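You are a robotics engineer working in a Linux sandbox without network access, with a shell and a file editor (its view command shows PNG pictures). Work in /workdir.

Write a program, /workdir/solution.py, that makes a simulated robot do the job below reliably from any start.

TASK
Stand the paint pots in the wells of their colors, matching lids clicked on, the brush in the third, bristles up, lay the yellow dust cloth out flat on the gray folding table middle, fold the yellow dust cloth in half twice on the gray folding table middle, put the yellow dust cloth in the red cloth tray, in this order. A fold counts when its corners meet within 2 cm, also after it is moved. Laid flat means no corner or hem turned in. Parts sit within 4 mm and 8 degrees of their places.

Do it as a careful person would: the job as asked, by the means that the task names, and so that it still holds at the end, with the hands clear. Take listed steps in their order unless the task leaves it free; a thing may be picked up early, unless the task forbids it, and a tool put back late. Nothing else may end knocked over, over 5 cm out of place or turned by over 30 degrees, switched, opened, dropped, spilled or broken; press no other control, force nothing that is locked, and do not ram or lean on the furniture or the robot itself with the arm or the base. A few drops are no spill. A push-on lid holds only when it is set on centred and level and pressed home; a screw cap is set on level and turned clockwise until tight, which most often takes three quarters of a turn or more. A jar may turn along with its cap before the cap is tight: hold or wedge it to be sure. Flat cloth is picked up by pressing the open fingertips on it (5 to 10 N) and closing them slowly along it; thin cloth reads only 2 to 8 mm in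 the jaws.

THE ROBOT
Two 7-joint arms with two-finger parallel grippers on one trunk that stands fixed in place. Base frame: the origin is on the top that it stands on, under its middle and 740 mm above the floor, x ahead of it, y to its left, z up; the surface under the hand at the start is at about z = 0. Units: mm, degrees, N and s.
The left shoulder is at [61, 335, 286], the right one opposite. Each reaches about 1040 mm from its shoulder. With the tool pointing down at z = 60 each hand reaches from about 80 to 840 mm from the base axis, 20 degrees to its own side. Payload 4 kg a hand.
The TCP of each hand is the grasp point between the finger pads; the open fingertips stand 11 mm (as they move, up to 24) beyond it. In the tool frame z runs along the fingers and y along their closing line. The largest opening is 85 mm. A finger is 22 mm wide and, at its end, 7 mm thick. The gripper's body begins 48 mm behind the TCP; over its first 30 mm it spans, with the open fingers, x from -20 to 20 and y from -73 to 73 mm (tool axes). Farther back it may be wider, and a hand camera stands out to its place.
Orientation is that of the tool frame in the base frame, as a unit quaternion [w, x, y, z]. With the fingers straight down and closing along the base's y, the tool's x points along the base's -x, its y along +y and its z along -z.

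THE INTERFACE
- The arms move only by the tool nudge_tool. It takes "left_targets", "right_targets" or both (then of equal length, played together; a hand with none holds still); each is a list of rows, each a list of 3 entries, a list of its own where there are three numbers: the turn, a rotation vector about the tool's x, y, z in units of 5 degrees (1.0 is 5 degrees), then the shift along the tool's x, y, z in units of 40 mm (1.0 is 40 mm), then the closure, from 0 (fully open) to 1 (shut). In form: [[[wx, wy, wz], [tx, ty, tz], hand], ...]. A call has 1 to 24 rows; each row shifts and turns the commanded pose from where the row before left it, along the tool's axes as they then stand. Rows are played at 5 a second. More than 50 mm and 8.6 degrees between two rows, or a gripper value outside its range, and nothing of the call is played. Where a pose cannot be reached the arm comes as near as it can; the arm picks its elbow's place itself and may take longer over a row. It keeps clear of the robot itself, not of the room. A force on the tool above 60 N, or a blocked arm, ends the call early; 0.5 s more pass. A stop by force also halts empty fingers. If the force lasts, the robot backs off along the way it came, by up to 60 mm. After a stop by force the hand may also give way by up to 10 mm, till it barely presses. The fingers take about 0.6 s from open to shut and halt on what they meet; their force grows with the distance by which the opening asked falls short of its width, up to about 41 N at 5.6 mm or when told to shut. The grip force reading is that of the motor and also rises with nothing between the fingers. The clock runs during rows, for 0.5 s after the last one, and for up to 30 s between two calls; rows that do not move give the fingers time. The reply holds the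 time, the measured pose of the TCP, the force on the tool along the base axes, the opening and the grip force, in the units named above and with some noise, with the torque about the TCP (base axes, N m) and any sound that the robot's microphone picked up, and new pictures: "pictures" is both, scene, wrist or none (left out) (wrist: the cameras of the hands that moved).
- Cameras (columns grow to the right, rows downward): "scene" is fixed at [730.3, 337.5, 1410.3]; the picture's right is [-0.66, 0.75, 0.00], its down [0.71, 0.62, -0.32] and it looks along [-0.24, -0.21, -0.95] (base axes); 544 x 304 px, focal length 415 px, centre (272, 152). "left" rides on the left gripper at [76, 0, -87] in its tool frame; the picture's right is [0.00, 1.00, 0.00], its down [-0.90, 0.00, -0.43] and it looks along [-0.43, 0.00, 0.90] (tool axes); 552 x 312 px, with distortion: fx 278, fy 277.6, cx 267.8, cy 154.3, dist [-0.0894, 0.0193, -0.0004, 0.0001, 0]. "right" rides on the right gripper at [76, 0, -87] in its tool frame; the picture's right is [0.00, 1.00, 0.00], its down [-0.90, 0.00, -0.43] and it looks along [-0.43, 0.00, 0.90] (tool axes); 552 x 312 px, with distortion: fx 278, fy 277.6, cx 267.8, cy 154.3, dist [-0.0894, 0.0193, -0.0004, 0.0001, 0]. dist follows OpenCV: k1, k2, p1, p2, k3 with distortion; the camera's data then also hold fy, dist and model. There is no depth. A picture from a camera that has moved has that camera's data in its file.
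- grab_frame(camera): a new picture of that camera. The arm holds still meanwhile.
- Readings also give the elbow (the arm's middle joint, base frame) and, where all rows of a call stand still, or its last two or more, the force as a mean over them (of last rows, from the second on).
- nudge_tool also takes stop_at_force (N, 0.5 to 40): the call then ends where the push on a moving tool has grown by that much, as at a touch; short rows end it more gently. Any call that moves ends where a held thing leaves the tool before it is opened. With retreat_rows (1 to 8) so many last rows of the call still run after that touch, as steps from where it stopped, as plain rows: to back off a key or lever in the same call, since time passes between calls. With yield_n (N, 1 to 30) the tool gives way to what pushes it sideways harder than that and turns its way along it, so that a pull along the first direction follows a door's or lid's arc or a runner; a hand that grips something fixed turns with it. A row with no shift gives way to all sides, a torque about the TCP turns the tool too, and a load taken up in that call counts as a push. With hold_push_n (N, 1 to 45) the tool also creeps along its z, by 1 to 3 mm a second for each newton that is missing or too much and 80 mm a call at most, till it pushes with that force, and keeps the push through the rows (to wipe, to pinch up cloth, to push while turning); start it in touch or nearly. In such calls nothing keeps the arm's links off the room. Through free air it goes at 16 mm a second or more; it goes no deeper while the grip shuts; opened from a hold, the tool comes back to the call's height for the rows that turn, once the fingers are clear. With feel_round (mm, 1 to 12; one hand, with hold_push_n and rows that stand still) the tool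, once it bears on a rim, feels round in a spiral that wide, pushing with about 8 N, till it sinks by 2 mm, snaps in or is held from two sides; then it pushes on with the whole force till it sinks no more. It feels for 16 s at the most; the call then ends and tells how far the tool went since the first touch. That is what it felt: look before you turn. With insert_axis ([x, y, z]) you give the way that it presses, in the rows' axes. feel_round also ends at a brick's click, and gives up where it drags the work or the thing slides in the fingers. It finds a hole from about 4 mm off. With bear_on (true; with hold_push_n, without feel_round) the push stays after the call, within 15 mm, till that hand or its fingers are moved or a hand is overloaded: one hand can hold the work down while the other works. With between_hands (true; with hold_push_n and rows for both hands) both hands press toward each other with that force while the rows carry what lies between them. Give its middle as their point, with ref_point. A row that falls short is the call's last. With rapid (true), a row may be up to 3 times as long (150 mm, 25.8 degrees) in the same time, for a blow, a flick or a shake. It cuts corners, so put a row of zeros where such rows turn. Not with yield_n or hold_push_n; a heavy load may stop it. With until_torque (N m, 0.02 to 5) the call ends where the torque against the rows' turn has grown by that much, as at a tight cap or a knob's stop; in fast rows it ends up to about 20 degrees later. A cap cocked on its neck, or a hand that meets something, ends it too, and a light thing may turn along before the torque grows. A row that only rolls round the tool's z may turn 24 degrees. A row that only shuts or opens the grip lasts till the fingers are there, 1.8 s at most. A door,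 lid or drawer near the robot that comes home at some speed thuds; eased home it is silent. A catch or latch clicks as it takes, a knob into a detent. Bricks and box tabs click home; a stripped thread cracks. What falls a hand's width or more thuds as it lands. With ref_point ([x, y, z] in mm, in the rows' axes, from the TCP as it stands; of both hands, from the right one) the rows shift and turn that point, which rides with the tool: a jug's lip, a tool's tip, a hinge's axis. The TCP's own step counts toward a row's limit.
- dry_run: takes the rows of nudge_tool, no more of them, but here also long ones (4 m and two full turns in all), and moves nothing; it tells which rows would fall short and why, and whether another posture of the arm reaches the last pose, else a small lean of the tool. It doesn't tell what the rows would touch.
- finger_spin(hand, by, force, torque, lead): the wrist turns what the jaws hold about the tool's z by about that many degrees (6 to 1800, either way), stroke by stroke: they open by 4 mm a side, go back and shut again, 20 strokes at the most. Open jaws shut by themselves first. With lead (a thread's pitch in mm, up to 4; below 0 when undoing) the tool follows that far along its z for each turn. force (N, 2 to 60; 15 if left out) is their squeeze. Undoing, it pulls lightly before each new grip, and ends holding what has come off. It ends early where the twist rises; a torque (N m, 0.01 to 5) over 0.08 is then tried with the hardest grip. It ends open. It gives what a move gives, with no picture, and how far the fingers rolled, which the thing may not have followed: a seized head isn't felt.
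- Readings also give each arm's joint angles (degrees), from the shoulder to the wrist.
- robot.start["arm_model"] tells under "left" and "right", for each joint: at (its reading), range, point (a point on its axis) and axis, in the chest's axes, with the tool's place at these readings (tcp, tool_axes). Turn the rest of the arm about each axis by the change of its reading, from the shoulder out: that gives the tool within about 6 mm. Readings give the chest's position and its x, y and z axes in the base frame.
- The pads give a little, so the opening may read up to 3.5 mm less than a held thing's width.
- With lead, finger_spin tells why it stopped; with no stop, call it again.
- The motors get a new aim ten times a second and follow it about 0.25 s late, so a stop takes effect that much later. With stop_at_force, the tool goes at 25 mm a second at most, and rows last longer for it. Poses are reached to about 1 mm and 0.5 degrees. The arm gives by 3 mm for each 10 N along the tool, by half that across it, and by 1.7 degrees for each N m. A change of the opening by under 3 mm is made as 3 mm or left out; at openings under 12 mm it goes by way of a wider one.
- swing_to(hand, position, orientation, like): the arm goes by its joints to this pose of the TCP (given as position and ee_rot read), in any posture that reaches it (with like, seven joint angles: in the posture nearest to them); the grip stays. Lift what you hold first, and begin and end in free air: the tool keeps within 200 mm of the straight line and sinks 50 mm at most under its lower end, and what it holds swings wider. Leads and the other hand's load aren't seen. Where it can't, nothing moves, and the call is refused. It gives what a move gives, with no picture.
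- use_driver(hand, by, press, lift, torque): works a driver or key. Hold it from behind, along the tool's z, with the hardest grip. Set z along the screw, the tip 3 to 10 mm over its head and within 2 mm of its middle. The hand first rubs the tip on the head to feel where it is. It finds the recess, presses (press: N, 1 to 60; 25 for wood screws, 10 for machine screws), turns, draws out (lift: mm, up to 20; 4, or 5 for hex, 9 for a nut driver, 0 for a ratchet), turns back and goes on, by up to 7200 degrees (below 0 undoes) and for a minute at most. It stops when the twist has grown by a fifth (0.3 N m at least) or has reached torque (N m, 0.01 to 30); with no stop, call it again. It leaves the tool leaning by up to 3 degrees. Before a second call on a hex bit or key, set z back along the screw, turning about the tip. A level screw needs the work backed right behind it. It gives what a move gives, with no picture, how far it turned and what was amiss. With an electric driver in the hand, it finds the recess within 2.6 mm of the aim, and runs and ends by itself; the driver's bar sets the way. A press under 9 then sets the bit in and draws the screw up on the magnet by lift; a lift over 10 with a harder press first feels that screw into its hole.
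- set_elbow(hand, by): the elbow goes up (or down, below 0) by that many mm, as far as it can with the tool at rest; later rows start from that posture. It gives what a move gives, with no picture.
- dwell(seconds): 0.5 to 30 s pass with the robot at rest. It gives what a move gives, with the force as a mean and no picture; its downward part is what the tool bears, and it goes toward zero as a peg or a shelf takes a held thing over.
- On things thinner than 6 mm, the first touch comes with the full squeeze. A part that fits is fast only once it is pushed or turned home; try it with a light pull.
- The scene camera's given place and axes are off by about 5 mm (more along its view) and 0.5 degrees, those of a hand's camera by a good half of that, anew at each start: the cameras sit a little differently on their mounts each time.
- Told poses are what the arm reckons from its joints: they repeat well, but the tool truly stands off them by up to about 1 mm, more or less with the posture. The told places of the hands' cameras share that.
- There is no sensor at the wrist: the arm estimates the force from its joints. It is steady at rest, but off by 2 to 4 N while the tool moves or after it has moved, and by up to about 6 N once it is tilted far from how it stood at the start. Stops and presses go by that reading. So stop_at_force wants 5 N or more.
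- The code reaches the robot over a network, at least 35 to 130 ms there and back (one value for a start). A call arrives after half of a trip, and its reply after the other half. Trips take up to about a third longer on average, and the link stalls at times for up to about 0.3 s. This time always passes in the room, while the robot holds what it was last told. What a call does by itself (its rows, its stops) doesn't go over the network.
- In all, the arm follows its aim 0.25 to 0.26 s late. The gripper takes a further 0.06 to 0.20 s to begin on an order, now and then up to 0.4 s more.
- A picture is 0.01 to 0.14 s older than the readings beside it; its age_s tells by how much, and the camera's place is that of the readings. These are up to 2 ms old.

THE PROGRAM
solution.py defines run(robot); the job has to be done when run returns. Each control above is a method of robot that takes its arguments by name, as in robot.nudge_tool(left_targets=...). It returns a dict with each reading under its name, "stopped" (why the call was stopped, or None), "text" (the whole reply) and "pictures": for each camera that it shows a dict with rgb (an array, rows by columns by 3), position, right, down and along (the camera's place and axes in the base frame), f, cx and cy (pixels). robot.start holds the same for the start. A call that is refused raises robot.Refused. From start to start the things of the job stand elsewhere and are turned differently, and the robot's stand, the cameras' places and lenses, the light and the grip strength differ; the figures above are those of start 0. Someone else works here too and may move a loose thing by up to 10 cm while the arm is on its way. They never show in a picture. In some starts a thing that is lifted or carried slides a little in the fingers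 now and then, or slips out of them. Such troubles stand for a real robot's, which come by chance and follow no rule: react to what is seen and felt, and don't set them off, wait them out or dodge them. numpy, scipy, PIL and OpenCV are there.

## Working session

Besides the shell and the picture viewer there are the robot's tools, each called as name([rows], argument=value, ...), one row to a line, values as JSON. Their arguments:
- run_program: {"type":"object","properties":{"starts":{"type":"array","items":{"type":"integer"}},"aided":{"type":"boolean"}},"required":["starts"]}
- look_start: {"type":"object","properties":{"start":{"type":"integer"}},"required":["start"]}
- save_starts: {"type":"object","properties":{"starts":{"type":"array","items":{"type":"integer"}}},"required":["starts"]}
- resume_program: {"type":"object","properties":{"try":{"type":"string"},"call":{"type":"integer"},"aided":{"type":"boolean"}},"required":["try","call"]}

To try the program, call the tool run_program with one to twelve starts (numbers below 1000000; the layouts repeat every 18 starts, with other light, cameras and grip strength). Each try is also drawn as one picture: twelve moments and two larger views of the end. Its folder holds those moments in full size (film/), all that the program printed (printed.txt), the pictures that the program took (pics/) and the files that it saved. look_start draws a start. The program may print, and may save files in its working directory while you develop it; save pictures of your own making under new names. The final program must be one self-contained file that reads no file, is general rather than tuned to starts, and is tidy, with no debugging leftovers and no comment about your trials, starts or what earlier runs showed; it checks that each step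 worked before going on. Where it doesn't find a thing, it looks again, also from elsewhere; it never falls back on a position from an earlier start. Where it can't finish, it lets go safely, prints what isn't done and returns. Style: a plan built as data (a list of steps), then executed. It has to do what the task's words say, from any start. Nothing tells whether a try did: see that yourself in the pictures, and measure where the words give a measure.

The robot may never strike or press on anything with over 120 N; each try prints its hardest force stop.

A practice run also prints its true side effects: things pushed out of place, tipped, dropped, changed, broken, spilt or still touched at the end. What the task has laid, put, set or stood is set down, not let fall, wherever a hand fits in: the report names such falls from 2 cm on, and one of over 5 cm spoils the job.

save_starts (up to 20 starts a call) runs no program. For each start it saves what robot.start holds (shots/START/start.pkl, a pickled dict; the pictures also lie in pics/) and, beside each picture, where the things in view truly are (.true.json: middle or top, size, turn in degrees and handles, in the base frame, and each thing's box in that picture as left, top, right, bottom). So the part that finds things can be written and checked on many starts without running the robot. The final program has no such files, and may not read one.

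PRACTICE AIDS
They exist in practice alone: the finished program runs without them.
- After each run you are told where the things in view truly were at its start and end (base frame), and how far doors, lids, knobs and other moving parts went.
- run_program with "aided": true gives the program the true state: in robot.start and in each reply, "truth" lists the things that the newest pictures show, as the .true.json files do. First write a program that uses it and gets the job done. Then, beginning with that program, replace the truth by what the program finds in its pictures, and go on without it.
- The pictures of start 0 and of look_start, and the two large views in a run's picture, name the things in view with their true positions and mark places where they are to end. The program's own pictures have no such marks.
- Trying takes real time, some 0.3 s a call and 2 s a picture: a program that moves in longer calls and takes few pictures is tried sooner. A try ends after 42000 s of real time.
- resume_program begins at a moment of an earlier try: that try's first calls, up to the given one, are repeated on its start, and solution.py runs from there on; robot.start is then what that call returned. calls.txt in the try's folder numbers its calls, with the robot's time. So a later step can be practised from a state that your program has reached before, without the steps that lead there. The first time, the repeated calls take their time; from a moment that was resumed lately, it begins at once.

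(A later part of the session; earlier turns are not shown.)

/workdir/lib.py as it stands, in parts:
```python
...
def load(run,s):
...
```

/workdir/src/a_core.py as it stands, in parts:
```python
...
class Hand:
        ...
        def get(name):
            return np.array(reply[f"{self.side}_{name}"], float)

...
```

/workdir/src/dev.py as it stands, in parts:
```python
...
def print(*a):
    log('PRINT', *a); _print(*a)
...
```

```bash
cd /workdir && cat src/a_core.py && sed -n 1,140p src/b_plan.py
```

```text
import contextlib
import dataclasses
import functools
import itertools
import math
import re

import cv2
import numpy as np
from scipy import ndimage, optimize
from scipy.spatial.transform import Rotation

FULL_OPEN = 85.0
CAMERA_TILT = 25.5
CAMERA_PLACE = np.array([76.0, 0.0, -87.0])
WRIST_TO_TCP = 309.5
GIVE = 0.3                      # mm that the arm gives along the tool for each newton


class Trouble(Exception):
    """A step cannot go on as planned."""


# ---------------------------------------------------------------- geometry
# A hand's pose is seven numbers: x, y, z of the TCP, the heading of the tool's x (the camera's side),
# the lean of the fingers toward the base's x and y, in degrees, and the opening.

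def unit(v):
    v = np.asarray(v, float)
    return v / max(np.linalg.norm(v), 1e-9)


def apart(a, b):
    return float(np.linalg.norm(np.asarray(a)[:2] - np.asarray(b)[:2]))


def heading(degrees):
    return np.array([math.cos(math.radians(degrees)), math.sin(math.radians(degrees))])


def bearing(v):
    return math.degrees(math.atan2(v[1], v[0]))


def wrap(degrees, period=360.0):
    return (degrees + period / 2) % period - period / 2


def across(v):
    return np.array([-v[1], v[0]])


def spun(v, degrees):
    """Vectors in the plane, turned anticlockwise."""
    c, s = heading(degrees)
    return np.asarray(v, float) @ np.array([[c, s], [-s, c]])


def pose(xy, z, yaw, lean=(0.0, 0.0), opening=FULL_OPEN):
    return np.array([xy[0], xy[1], z, yaw, lean[0], lean[1], opening], float)


def axes_of(p):
    """The tool's axes, as columns, for one pose or an array of poses."""
    flat = np.radians(np.reshape(p, (-1, 7))[:, 3:6])
    zero = np.zeros(len(flat))
    c, s = np.cos(flat[:, 0]), np.sin(flat[:, 0])
    upright = np.stack([c, s, zero, s, -c, zero, zero, zero, zero - 1], 1).reshape(-1, 3, 3)
    lean = Rotation.from_rotvec(np.c_[flat[:, 2], -flat[:, 1], zero]).as_matrix()
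    return (lean @ upright).reshape(np.shape(p)[:-1] + (3, 3))


def pose_of(position, axes, near_yaw, opening):
    z = axes[:, 2]
    lean = unit(z[:2]) * math.degrees(math.acos(np.clip(-z[2], -1, 1)))
    upright = Rotation.from_rotvec([-lean[1], lean[0], 0.0], degrees=True).as_matrix() @ axes
    return pose(position, position[2], near_yaw + wrap(bearing(upright[:, 0]) - near_yaw), lean, opening)


def moved(p, dxy=(0.0, 0.0), dz=0.0, opening=None):
    p = p + np.array([dxy[0], dxy[1], dz, 0, 0, 0, 0.0])
    if opening is not None:
        p[6] = opening
    return p


def tip_reach(opening):
    """How far the fingertips stand beyond the TCP at this opening."""
    return 24.0 - 0.935 * (56.94 - np.sqrt(57.15 ** 2 - (opening / 2 - 4.9) ** 2))


def tip_pose(xy, z, yaw, lean=(0.0, 0.0), opening=0.0):
    """The pose that puts the middle between the fingertips at this place."""
    return by_tips(pose(xy, z, yaw, lean, opening))


def by_tips(poses):
    """Poses given by the place of the fingertips, as poses of the TCP."""
    poses = np.array(poses)
    poses[..., :3] -= axes_of(poses)[..., 2] * tip_reach(poses[..., 6, None])
    return poses


def tip_of(p):
    return p[:3] + axes_of(p)[:, 2] * tip_reach(p[6])


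def view_pose(xy, height, yaw, tilt=CAMERA_TILT, opening=FULL_OPEN):
    """The pose whose camera looks at this place from this height: straight down at the full tilt."""
    p = pose(np.asarray(xy)[:2] + heading(yaw) * height * math.tan(math.radians(CAMERA_TILT - tilt)),
             height, yaw, heading(yaw) * tilt, opening)
    p[:3] -= axes_of(p) @ CAMERA_PLACE
    return p


def rows_between(a, b, step=45.0, angle=8.0):
    d = b - a
    tilt, lean = math.hypot(d[4], d[5]), max(math.hypot(a[4], a[5]), math.hypot(b[4], b[5]))
    return max(np.linalg.norm(d[:3]) / step, math.hypot(abs(d[3]) + tilt * lean / 120, tilt) / angle)


# ---------------------------------------------------------------- the arms

class Kinematics:
    """An arm's joints, worked for many postures at once."""

    def __init__(self, model, chest, chest_axes, sign):
        frame = np.array(chest_axes, float).T
        self.sign = sign
        self.rest = np.radians(model["at"])
        self.limits = np.array(model["range"], float)
        self.points = np.array(model["point"]) @ frame.T + chest
        self.axes = np.array([unit(a) for a in model["axis"]]) @ frame.T
        self.skews = np.array([np.cross(np.eye(3), a) for a in self.axes])
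        self.tcp = frame @ model["tcp"] + chest
        self.tool = Rotation.from_matrix(frame @ np.array(model["tool_axes"]).T).as_matrix()
        self.foot, self.shoulder = self.points[0], self.points[1]
        self.upper = np.linalg.norm(self.points[3] - self.points[1])
        self.fore = np.linalg.norm(self.points[5] - self.points[3])

    def forward(self, q):
        """For each posture: the TCP, the tool's axes, and each joint's point and axis."""
        rot, shift = np.tile(np.eye(3), (len(q), 1, 1)), np.zeros((len(q), 3))
        points, axes = np.empty((len(q), 7, 3)), np.empty((len(q), 7, 3))
        for i, skew in enumerate(self.skews):
            points[:, i], axes[:, i] = rot @ self.points[i] + shift, rot @ self.axes[i]
            angle = (q[:, i] - self.rest[i])[:, None, None]
            rot = rot @ (np.eye(3) + np.sin(angle) * skew + (1 - np.cos(angle)) * (skew @ skew))
            shift = points[:, i] - rot @ self.points[i]
        return rot @ self.tcp + shift, rot @ self.tool, points, axes

    def follow(self, q, poses, rounds=3):
        """The postures that the least joint motion reaches, their joints' points, and the misses in mm."""
        goal, q = axes_of(poses), q.copy()
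        for left in range(rounds, -1, -1):
            tcp, tool, points, axes = self.forward(q)
            twist = np.cross(tool, goal, axis=1).sum(2) / 2
            miss = np.c_[poses[:, :3] - tcp, 200 * twist]
            size = np.linalg.norm(miss, axis=1)
            if not left or size.max() < 1:
                return q, points, size
            jac = np.concatenate([np.cross(axes, tcp[:, None] - points), 200 * axes], 2)
            miss *= np.minimum(1, 120 / np.maximum(size, 1e-6))[:, None]
            q += (jac @ np.linalg.solve(jac.transpose(0, 2, 1) @ jac + 60 * np.eye(6), miss[..., None]))[..., 0]

    def upright(self, poses):
        """The postures with the elbow up that reach these poses."""
        z = axes_of(poses)[:, :, 2]
        arm = poses[:, :3] - WRIST_TO_TCP * z - self.shoulder
        span = np.clip(np.linalg.norm(arm, axis=1), abs(self.upper - self.fore) + 1, self.upper + self.fore - 1)
        azimuth = np.arctan2(arm[:, 1], arm[:, 0])
        lift = np.arctan2(np.hypot(arm[:, 0], arm[:, 1]), arm[:, 2]) - np.arccos(
            (self.upper ** 2 + span ** 2 - self.fore ** 2) / (2 * self.upper * span))
        bend = np.arccos((span ** 2 - self.upper ** 2 - self.fore ** 2) / (2 * self.upper * self.fore))
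        pitch = np.arctan2(z[:, 0] * np.cos(azimuth) + z[:, 1] * np.sin(azimuth), z[:, 2]) % (2 * np.pi)
        roll = -self.sign * (np.radians(poses[:, 3]) - azimuth)
        q = np.c_[-self.sign * azimuth, lift, 0 * lift, bend, 0 * lift, pitch - lift - bend, roll]
        return self.follow(q, poses, 12)[0]


def swivel(points):
    """How far the elbow has swung out of the upright plane through the shoulder and the wrist, in degrees."""
    upper, reach = points[..., 3, :] - points[..., 1, :], points[..., 5, :] - points[..., 1, :]
    side = np.cross([0, 0, 1.0], reach)
    over = np.cross(reach, side) / np.linalg.norm(reach, axis=-1, keepdims=True)
    return abs(np.degrees(np.arctan2((upper * side).sum(-1), (upper * over).sum(-1))))


class Hand:
    """One arm: its model, its newest readings and the pose that it was last told."""

    def __init__(self, side, start):
        self.side = side
        self.sign = 1 if side == "left" else -1
        self.model = Kinematics(start["arm_model"][side], np.array(start["chest position"]), start["chest axes"],
                                self.sign)
        self.read(start)
        self.aim = moved(self.pose, opening=FULL_OPEN)

    def read(self, reply):
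        def get(name):
            return np.array(reply[f"{self.side}_{name}"], float)

        w, x, y, z = get("ee_rot")
        self.joints = np.radians(get("joint angles"))
        self.swivel = float(swivel(self.model.forward(self.joints[None])[2])[0])
        self.force = get("wrist_force")
        self.opening = float(get("gripper_width"))
        rolled = self.joints.copy()
        rolled[[4, 6]] = 0
        axes = self.model.forward(rolled[None])[3][0]
        yaw = wrap(bearing(axes[5]) - 90) - self.sign * math.degrees(
            self.joints[6] + self.joints[4] * math.cos(self.joints[5]))
        self.pose = pose_of(get("position"), Rotation.from_quat([x, y, z, w]).as_matrix(), yaw, self.opening)

    def outward(self, xy):
        """The heading from the shoulder to this place: the middle of the wrist's range there."""
        return bearing(np.asarray(xy)[:2] - self.model.shoulder[:2])

    def yaws(self, xy, yaw, period=180.0):
        """The headings, whole periods from this one, that lie in the wrist's range at this place."""
        middle = self.outward(xy)
        first = middle + wrap(yaw - middle, period)
        count = int(180 / period) + 1
        return [first + k * period for k in range(-count, count + 1) if abs(first + k * period - middle) < 165]


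class Path:
    """Rows for one hand or both, gathered before they are played."""

    def __init__(self, *hands):
        self.hands = hands
        self.rows = {hand: [hand.aim] for hand in hands}

    def ends(self):
        return [self.rows[hand][-1] for hand in self.hands]

    def to(self, *goals, speed=220.0, rows=1):
        """Straight on to one pose for each hand, at most at this speed in mm/s."""
        count = max([rows] + [math.ceil(rows_between(a, b, speed / 5) - 1e-6) for a, b in zip(self.ends(), goals)])
        for hand, start, goal in zip(self.hands, self.ends(), goals):
            self.rows[hand] += [start + (goal - start) * i / count for i in range(1, count + 1)]
        return self

    def through(self, keys, speed=220.0):
        """On through a list of poses for each hand, without halting at them."""
        keys = np.array([np.vstack([start, way]) for start, way in zip(self.ends(), keys)])
        legs = [max(rows_between(a, b, speed / 5) for a, b in zip(keys[:, i], keys[:, i + 1])) + 1e-6
                for i in range(keys.shape[1] - 1)]
        marks = np.r_[0, np.cumsum(legs)]
        times = np.linspace(0, marks[-1], math.ceil(marks[-1]) + 1)[1:]
        for hand, way in zip(self.hands, keys):
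            self.rows[hand] += list(np.array([np.interp(times, marks, column) for column in way.T]).T)
        return self

    def up(self, dz, **how):
        return self.to(*[moved(p, dz=dz) for p in self.ends()], **how)

    def grip(self, opening, rows=1):
        return self.to(*[moved(p, opening=opening) for p in self.ends()], rows=rows)

    def wait(self, rows):
        return self.to(*self.ends(), rows=rows)


# ---------------------------------------------------------------- rehearsing a motion

FORBIDDEN = 100.0               # the cost from which a way is not gone
SAFE_HEIGHT = 130.0             # fingertips this high pass over all that stands on the table
SWING_HEIGHT = 180.0            # and from this height they do so in a swing, which may sink

# Balls that cover the hand, in the tool's axes: x, y when shut, y gained for each mm of opening, z, radius.
FINGER_BALLS = np.array([(x, s * y, s * 0.5, z, r) for s in (-1, 1) for x, y, z, r in (
    (-6, 3, -5, 5), (6, 3, -5, 5), (-5, 5, -18, 7), (5, 5, -18, 7), (0, 9, -32, 11), (0, 16, -48, 15))])
PALM_BALLS = np.array([(0, -41, -0.14, -68, 22), (0, 41, 0.14, -68, 22), (0, 0, 0, -75, 28), (0, 0, 0, -115, 44),
                       (0, 0, 0, -160, 46), (0, 0, 0, -210, 46), (0, 0, 0, -260, 48), (0, 0, 0, -310, 54),
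                       (78, 0, 0, -97, 33), (45, 0, 0, -120, 30)])
HAND_BALLS = np.vstack([FINGER_BALLS, PALM_BALLS])
COLUMN_HEIGHTS = np.arange(30.0, 300, 50)
BALL_RADII = np.r_[HAND_BALLS[:, 4], [48.0] * 4, [54.0] * 6, [52.0] * len(COLUMN_HEIGHTS)]
OUTER = slice(0, len(HAND_BALLS))
COARSE = np.r_[4, 10, len(FINGER_BALLS):len(BALL_RADII)]
COARSE_RADII = BALL_RADII[COARSE] + np.r_[18, 18, [0] * (len(COARSE) - 2)]
DRIFT_RADII = COARSE_RADII + 16 * (COARSE >= len(HAND_BALLS))       # an elbow's place is less sure than a hand's
# The robot's own middle: its foot, the plate on it, the mast and the head.
TRUNK_BALLS = np.array([(0, 0, 15, 54), (45, 0, 98, 36), (0, 0, 98, 40), (-50, 0, 98, 40), (-100, 0, 98, 45)]
                       + [(-0.27 * z, 0, 100 + z, 32) for z in range(40, 800, 45)] + [(-220, 0, 950, 130)], float)


def hand_balls(poses):
    opening = poses[..., 6, None]
    z = HAND_BALLS[:, 3] + (np.arange(len(HAND_BALLS)) < len(FINGER_BALLS)) * tip_reach(opening)
    local = np.stack([HAND_BALLS[:, 0] + 0 * z, HAND_BALLS[:, 1] + HAND_BALLS[:, 2] * opening, z], -1)
    return poses[..., None, :3] + local @ np.swapaxes(axes_of(poses), -1, -2)


def arm_balls(model, poses, points):
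    shoulder, elbow, wrist = (points[..., i, None, :] for i in (1, 3, 5))
    column = np.c_[np.tile(model.foot[:2], (len(COLUMN_HEIGHTS), 1)), COLUMN_HEIGHTS]
    return np.concatenate([hand_balls(poses),
                           wrist + (elbow - wrist) * np.linspace(0.2, 0.8, 4)[:, None],
                           elbow + (shoulder - elbow) * np.linspace(0, 0.85, 6)[:, None],
                           np.broadcast_to(column, poses.shape[:-1] + column.shape)], -2)


def subdivided(rows, parts):
    """Rows along the second axis, with each step between them cut into so many parts."""
    steps = [rows[:, :-1] + np.diff(rows, axis=1) * i / parts for i in range(1, parts + 1)]
    return np.concatenate([rows[:, :1], np.stack(steps, 2).reshape(len(rows), -1, *rows.shape[2:])], 1)


def gap_between(a, a_radii, b, b_radii):
    """The least gap between two sets of balls, over all leading axes."""
    square = (a ** 2).sum(-1)[..., :, None] + (b ** 2).sum(-1)[..., None, :] - 2 * a @ np.swapaxes(b, -1, -2)
    return (np.sqrt(np.maximum(square, 0)) - a_radii[:, None] - b_radii).min((-1, -2))


def block(a, b, radius, height):
    """Something that stands on the table: a line in the plane, a radius round it, and its height."""
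    return np.array([a[0], a[1], b[0], b[1], radius, height], float)


def table_top(left_edge):
    return block((-1e4, left_edge - 1e5), (1e4, left_edge - 1e5), 1e5, 0)


def plan_gap(xy, blocks):
    """How far each point lies from each block's outline, seen from above."""
    start, line = blocks[:, :2], blocks[:, 2:4] - blocks[:, :2]
    offset = np.asarray(xy)[..., None, :2] - start
    along = np.clip((offset * line).sum(-1) / np.maximum((line ** 2).sum(-1), 1e-9), 0, 1)
    return np.linalg.norm(offset - along[..., None] * line, axis=-1) - blocks[:, 4]


def block_gap(balls, radii, blocks):
    if not len(blocks):
        return np.full(balls.shape[:-2], 1e3)
    blocks = np.array(blocks)
    side, above = plan_gap(balls, blocks), balls[..., 2, None] - blocks[:, 5]
    gap = np.hypot(np.maximum(side, 0), np.maximum(above, 0)) + np.minimum(np.maximum(side, above), 0)
    return (gap - radii[:, None]).min((-1, -2))


def squeeze(margin, hard, easy):
    """A cost that is nothing with an easy margin, 1 at the hard limit and forbidding beyond it."""
    short = np.maximum(easy - margin, 0) / (easy - hard)
    return np.where(margin < hard, FORBIDDEN * short, short ** 2)


def tightest(margins, hard, easy, leaving=False):
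    """The cost of the least margin along the second axis. A way may leave a place that is too tight."""
    return squeeze(margins.min(1) + leaving * np.maximum(hard + 3 - margins[:, 0], 0), hard, easy)


LEANS = np.array([[(x, y) for y in range(-40, 41, 8)] for x in range(-32, 33, 8)], float)


def lean_strains(hand, tips, leans):
    """How hard it comes to the arm to have its fingertips at each place with each of that place's leans."""
    angle = np.radians(np.linalg.norm(leans, axis=-1, keepdims=True))
    back = np.concatenate([-np.radians(leans) * np.sinc(angle / np.pi), np.cos(angle)], -1)
    arm = tips[:, None, None] + back * (WRIST_TO_TCP + 24) - hand.model.shoulder
    span, aside = np.linalg.norm(arm, axis=-1), np.linalg.norm(arm[..., :2], axis=-1)
    trunk = gap_between(tips[:, None, None, None] + back[..., None, :] * np.array([[110.0], [220.0], [330.0]]),
                        np.full(3, 52.0), TRUNK_BALLS[:9, :3], TRUNK_BALLS[:9, 3])
    return sum((np.maximum(short, 0) / scale) ** 2 for short, scale in (
        (280 - span, 14), (span - 695, 14), (190 - aside, 40), (35 - trunk, 12), (angle[..., 0] - 0.72, 0.03)))


def easy_leans(tips, wishes):
    """For each hand and place of its fingertips, a lean near the wished one that keeps the arm at ease.

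    Hands that are near each other splay apart, and lean alike along the line between them."""
    first, last = (tips[hand][:, :2] for hand in (list(tips)[0], list(tips)[-1]))
    span = np.linalg.norm(last - first, axis=1)[:, None, None, None]
    line = np.where(span > 1, (last - first)[:, None, None] / np.maximum(span, 1), [1.0, 0.0])
    grid = LEANS[..., :1] * line + LEANS[..., 1:] * line[..., ::-1] * [-1, 1]
    costs, splays = {}, {}
    for hand, side in zip(tips, (1, -1)):
        splays[hand] = line * side * np.clip((160 - span) / 6, 0, 12) * (span > 1)
        costs[hand] = lean_strains(hand, tips[hand], grid + splays[hand]) \
            + ((grid - wishes[:, None, None]) ** 2).sum(-1) / 15 ** 2
    shared = sum(cost.min(2, keepdims=True) for cost in costs.values())
    leans = {}
    for hand, cost in costs.items():
        cost = np.where(span[..., 0] < 200, cost - cost.min(2, keepdims=True) + shared, cost)
        weight = np.exp(-4 * (cost - cost.min((1, 2), keepdims=True)))[..., None]
        leans[hand] = (weight * grid).sum((1, 2)) / weight.sum((1, 2)) + splays[hand][:, 0, 0]
    return leans


class Rehearsal:
    """Ways that one hand might go, each a list of key poses, tried on the arm's model."""

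    def __init__(self, hand, ways, blocks, steps=3, from_here=False):
        self.ways = np.array(ways)
        model, poses = hand.model, subdivided(self.ways, steps)
        q = np.tile(hand.joints, (len(ways), 1)) if from_here else model.upright(poses[:, 0])
        joints, points, misses = [], [], []
        for i in range(poses.shape[1]):
            q, at, miss = model.follow(q, poses[:, i], 6)
            joints.append(q), points.append(at), misses.append(miss)
        joints, points = np.degrees(np.stack(joints, 1)), np.stack(points, 1)
```

```bash
cd /workdir && for r in 024 026; do for d in runs/${r}_start*; do if grep -q "pinch F2" $d/log.txt; then echo "== $d"; grep "^EV" $d/log.txt | grep -B1 -A4 "pinch F2" | cut -c1-200 | grep -v "press_side\|^--"; fi; done; done
```

```text
== runs/026_start55
EV 474 see [279,167,276,166] w1 c3 | n54 open 0.52 top 6 z [2,3,1,1] 03:2 12:6
EV 501 pinch F2 [3.7 5.9] rl o85  span 134 cost 2 at [242 130] c-105 
EV 501 wings [[[97,99],[108,109]],[[99,101],[99,100]]] | n56 open 0.38 top 54 z [2,3,1,1] 03:4 12:13 
EV 510 glide [3.7, 5.9] | n57 open 0.24 top 44 z [1,3,1,4] SPREAD 27 T[0, 1] OB,IT,OT-IB [[26,-8],[15,-16],[17,-16]]
EV 526 see [167,123,174,151] w3 c15 | n58 open 0.27 top 28 z [1,3,1,4] SPREAD 27 T[0, 1] OB,IT,OT-IB [[26,-8],[15,-16],[16,-16]]
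== runs/026_start56
EV 730 see [276,172,278,167] w1 c3 | n65 open 0.52 top 13 z [2,2,1,1] 03:5 12:13
EV 758 pinch F2 [3.7 3.2] rl o85  span 137 cost 6 at [170 102] c-60 
EV 758 wings [[[97,100],[103,104]],[[100,103],[101,109]]] | n67 open 0.38 top 58 z [2,3,1,1] 03:16 12:12 
EV 774 glide [3.7, 3.2] | n68 open 0.25 top 45 z [1,4,1,2] SPREAD 36 T[0, 1] OB,IT,OT-IB [[26,-24],[12,-23],[17,-30]]
EV 791 see [176,152,166,144] w2 c12 | n70 open 0.28 top 24 z [1,3,1,3] SPREAD 36 T[0, 1] OB,IT,OT-IB [[26,-24],[12,-23],[17,-30]]
EV CAP
== runs/026_start71
EV 449 see [279,167,276,167] w1 c2 | n56 open 0.53 top 6 z [3,3,1,1] 03:3 12:3
EV 472 pinch F2 [5.3 3.1] rl o85  span 135 cost 2 at [252  72] c60 
EV 472 wings [[[96,101],[100,101]],[[99,99],[111,130]]] | n58 open 0.38 top 56 z [1,3,1,1] 03:18 12:3 
EV 483 put_back  
EV 494 see [270,163,272,172] w5 c6 | n59 open 0.51 top 16 z [2,1,1,1] 03:12 12:7
EV 507 see [270,163,271,172] w5 c5 | n61 open 0.51 top 16 z [2,1,1,1] 03:12 12:7
== runs/026_start73
EV 433 see [275,166,280,169] w1 c3 | n49 open 0.52 top 8 z [1,1,3,3] 03:5 12:9
EV 457 pinch F2 [4.1 4.1] lr o85  span 136 cost 7 at [220  72] c45 
EV 457 wings [[[102,104],[108,108]],[[97,100],[102,102]]] | n51 open 0.38 top 55 z [1,1,3,3] 03:9 12:7 
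EV 464 glide [4.1, 4.1] | n52 open 0.25 top 46 z [1,1,1,5] SPREAD 38 T[2, 3] OB,IT,OT-IB [[35,-16],[12,-11],[13,-18]]
EV 482 see [169,153,174,136] w3 c11 | n54 open 0.27 top 42 z [1,1,1,5] SPREAD 38 T[2, 3] OB,IT,OT-IB [[35,-16],[12,-11],[13,-18]]
== runs/026_start75
EV 469 see [279,167,277,165] w1 c3 | n58 open 0.52 top 9 z [1,1,3,3] 03:5 12:7
EV 494 pinch F2 [4.9 3.5] rl o85  span 134 cost 3 at [270  50] c60 
EV 494 wings [[[94,95],[103,103]],[[104,105],[99,100]]] | n60 open 0.37 top 57 z [1,1,3,3] 03:8 12:7 
EV 502 glide [4.9, 3.5] | n61 open 0.25 top 45 z [1,2,4,6] SPREAD 21 T[2, 3] OB,IT,OT-IB [[7,-5],[-14,-9],[-2,-6]]
EV 519 see [171,145,165,152] w2 c8 | n63 open 0.28 top 28 z [1,2,5,6] SPREAD 23 T[2, 3] OB,IT,OT-IB [[7,-5],[-15,-10],[-4,-6]]
== runs/026_start76
EV 530 see [272,170,271,165] w4 c7 | n56 open 0.5 top 21 z [1,1,1,1] 12:14
EV 557 pinch F2 [3.8 4.5] rl o85  span 135 cost 4 at [220 152] c-60 
EV 557 wings [[[95,95],[101,104]],[[100,101],[100,104]]] | n58 open 0.38 top 57 z [1,3,1,1] 03:69 12:7 
EV 570 glide [3.8, 4.5] | n59 open 0.24 top 43 z [1,3,2,4] SPREAD 24 T[0, 1] OB,IT,OT-IB [[6,-4],[-11,12],[-4,-5]]
EV 589 see [169,148,167,135] w2 c9 | n61 open 0.27 top 29 z [1,3,4,4] SPREAD 25 T[0, 1] OB,IT,OT-IB [[6,-4],[-12,13],[-3,-7]]
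== runs/026_start80
EV 509 see [278,166,278,164] w1 c3 | n58 open 0.52 top 10 z [1,1,2,3] 03:3 12:5
EV 534 pinch F2 [4.4 5.1] lr o85  span 133 cost 9 at [200 100] c-45 
EV 534 wings [[[101,102],[100,101]],[[101,102],[100,102]]] | n60 open 0.37 top 57 z [1,1,3,3] 03:2 12:2 
EV 542 glide [4.4, 4.8] | n61 open 0.24 top 45 z [1,2,4,6] SPREAD 16 T[2, 3] OB,IT,OT-IB [[11,-2],[-5,-1],[-4,-1]]
EV 557 see [168,143,167,142] w2 c5 | n63 open 0.27 top 18 z [1,2,4,6] SPREAD 16 T[2, 3] OB,IT,OT-IB [[11,-2],[-5,-1],[-3,-1]]
== runs/026_start88
EV 480 see [278,169,274,166] w1 c6 | n59 open 0.52 top 8 z [2,2,1,1] 03:26 12:5
EV 506 pinch F2 [3.6 4.8] rl o85  span 136 cost 2 at [240 130] c-105 
EV 506 wings [[[95,95],[103,105]],[[99,102],[96,97]]] | n61 open 0.38 top 57 z [2,1,1,1] 03:24 12:11 
EV 513 glide [3.6, 4.4] | n62 open 0.24 top 46 z [9,1,1,7] SPREAD 31 T[0, 1] OB,IT,OT-IB [[23,-20],[18,-8],[7,-24]]
EV 533 see [170,141,170,143] w3 c6 | n64 open 0.27 top 22 z [8,1,1,8] SPREAD 35 T[0, 1] OB,IT,OT-IB [[26,-23],[21,-9],[9,-27]]
```

```bash
cd /workdir && cat t_seq.py | head -50; cat t_shots.py | head -40; python3 t_seq.py 026 130 0.55 3 55:58 56:70 73:54 75:63 76:61 80:63
```

```text
import sys,re
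from lib import *
run=sys.argv[1]; ims=[]
half=int(sys.argv[2]); res=float(sys.argv[3]); cols=int(sys.argv[4])
for a in sys.argv[5:]:
    s,_,ns=a.partition(':'); S=load(run,int(s)); L=open(f'runs/{run}_start{s}/log.txt').read().split('\n')
    evs=[(i,int(re.search(r'\| n(\d+)',l).group(1))) for i,l in enumerate(L) if l.startswith('EV') and ' see ' in l and re.search(r'\| n\d',l)]
    for k,(i,n) in enumerate(evs):
        if ns and n not in eval('['+ns+']'): continue
        sh=S[n]; c=sh['truth']['yellow dust cloth']; v=seen(sh); t=Sheet(v,np.array(c['centre'][:2])); t.view=v
        nxt=L[i:evs[k+1][0] if k+1<len(evs) else None]; pin=[l.split('pinch')[1].split('|')[0].strip() for l in nxt if l.startswith('EV') and ' pinch' in l]
        im,to=sheet_img(t,f'{s}:{n} {c["lies_open"]} {" ".join(pin)}',half,res,c['own_corners'])
        for j,l in enumerate(nxt):
            if 'press<pinch' in l and 'hold_push' in l:
                for m in nxt[j+1:j+3]:
                    if m.startswith('     l ') or m.startswith('     r '):
                        p=np.array(m.split('|')[0].split()[1:],float); tp=tip_of(p); ax=axes_of(p)
                        for sg in (-1,1):
                            q=[tp+ax[:,1]*sg*(p[6]/2+d)+ax[:,0]*w for d,w in ((0,-11),(0,11),(7,11),(7,-11))]
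                            cv2.polylines(im,[np.array([to(x) for x in q])],True,(255,0,255),1)
        ims.append(im)
mont(ims,'v/a.png',cols)
"""t_shots.py RUN cols scale start:n,n ... -> raw shots with the true corners"""
import sys
from lib import *
run,cols,k=sys.argv[1],int(sys.argv[2]),float(sys.argv[3]); ims=[]
for a in sys.argv[4:]:
    s,ns=a.split(':'); S=load(run,s)
    for n in ns.split(','):
        for sh in ([S[int(n)]] if n.isdigit() else [x for x in S if x['tag'].startswith(n.replace('_',' '))]):
            im=cv2.resize(np.ascontiguousarray(sh['pic']['rgb'][...,::-1]),None,fx=k,fy=k,interpolation=cv2.INTER_CUBIC if k>1 else cv2.INTER_AREA); c=sh['truth'].get('yellow dust cloth')
            if c and sh['camera']!='scene':
                v=View(sh['pic'],85,sh['mount'] if sh['camera']=='left' else np.zeros(6),np.ones(3))
                for i,p in enumerate(v.pixels(np.array(c['own_corners']))):
                    if np.isfinite(p).all() and abs(p).max()<2000: dots(im,p,(255,0,0),k,2); cv2.putText(im,str(i),tuple((p*k+4).astype(int).tolist()),0,.4,(255,0,0))
            cv2.putText(im,f"{s}:{sh['n']} {sh['camera'][0]} {sh['tag'][:22]} {sh['opening'].get(sh['camera'],'')}",(3,12),0,.45,(0,0,255),1); ims.append(im)
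mont(ims,'v/a.png',cols)
```

View /workdir/v/a.png

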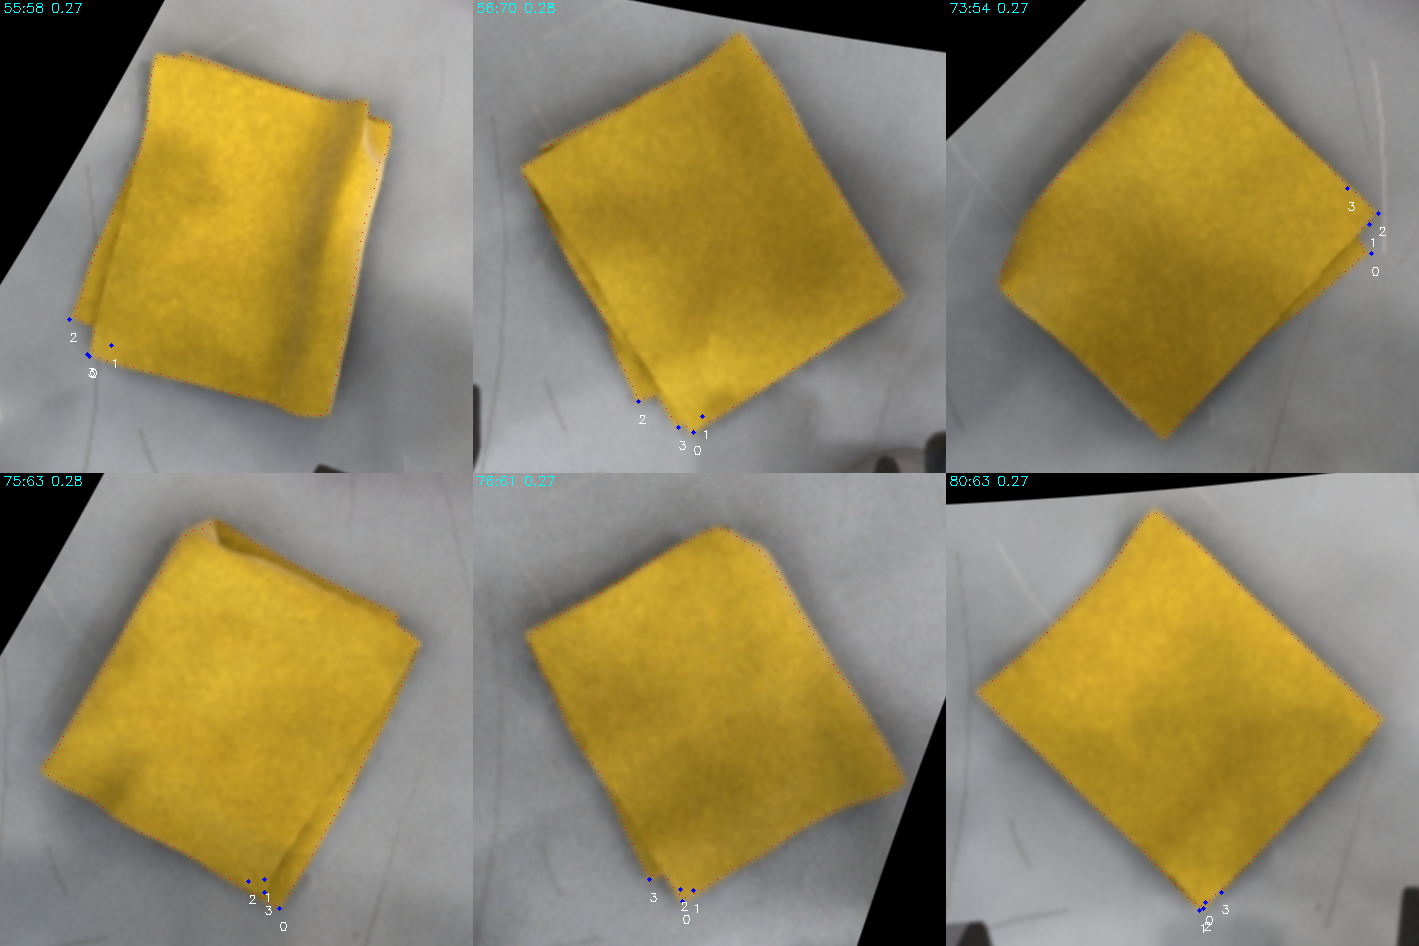

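```bash
cd /workdir && cat start0/pics/000_scene.true.json 2>/dev/null | head -5; python3 - <<'E'
import json,glob
for s in (0,2,3,4,9,10,11):
    f=glob.glob(f'shots/{s}/pics/*scene.true.json')[0]
    T=json.load(open(f)); T=T if isinstance(T,list) else T.get('things',T)
    print(s,[(t['name'],t.get('centre',t.get('top')),t.get('size'),t.get('turn')) for t in T if 'table' in t['name'] or 'tray' in t['name']])
E
python3 - <<'E'
import cv2,glob,numpy as np
ims=[cv2.resize(cv2.imread(glob.glob(f'/workdir/shots/{s}/pics/*scene.png')[0]),None,fx=1.3,fy=1.3) for s in (0,3,4,11)]
cv2.imwrite('/workdir/v/a.png',np.vstack([np.hstack(ims[:2]),np.hstack(ims[2:])]))
E
```

```text
0 [('gray folding table middle', [200.0, 100.0, 0.0], [400.0, 400.0], None), ('red cloth tray inside', [512.0, -107.0, 4.0], [214.0, 184.0], None), ('red cloth tray', [512.0, -107.0, 15.0], [225.0, 195.0, 30.0], None)]
2 [('gray folding table middle', [150.0, 100.0, 0.0], [400.0, 400.0], None), ('red cloth tray inside', [497.0, -89.0, 4.0], [214.0, 184.0], None), ('red cloth tray', [497.0, -89.0, 15.0], [225.0, 195.0, 30.0], None)]
3 [('gray folding table middle', [250.0, 50.0, 0.0], [400.0, 400.0], None), ('red cloth tray inside', [528.0, -96.0, 4.0], [214.0, 184.0], None), ('red cloth tray', [528.0, -96.0, 15.0], [225.0, 195.0, 30.0], None)]
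4 [('gray folding table middle', [200.0, 150.0, 0.0], [400.0, 400.0], None), ('red cloth tray inside', [605.0, 20.0, 4.0], [214.0, 184.0], None), ('red cloth tray', [605.0, 20.0, 15.0], [225.0, 195.0, 30.0], None)]
9 [('gray folding table middle', [150.0, 50.0, 0.0], [400.0, 400.0], None), ('red cloth tray inside', [550.0, -118.0, 4.0], [214.0, 184.0], None), ('red cloth tray', [550.0, -118.0, 15.0], [225.0, 195.0, 30.0], None)]
10 [('gray folding table middle', [250.0, 100.0, 0.0], [400.0, 400.0], None), ('red cloth tray inside', [580.0, -134.0, 4.0], [214.0, 184.0], None), ('red cloth tray', [580.0, -134.0, 15.0], [225.0, 195.0, 30.0], None)]
11 [('gray folding table middle', [250.0, 150.0, 0.0], [400.0, 400.0], None), ('red cloth tray inside', [530.0, -6.0, 4.0], [214.0, 184.0], None), ('red cloth tray', [530.0, -6.0, 15.0], [225.0, 195.0, 30.0], None)]
```

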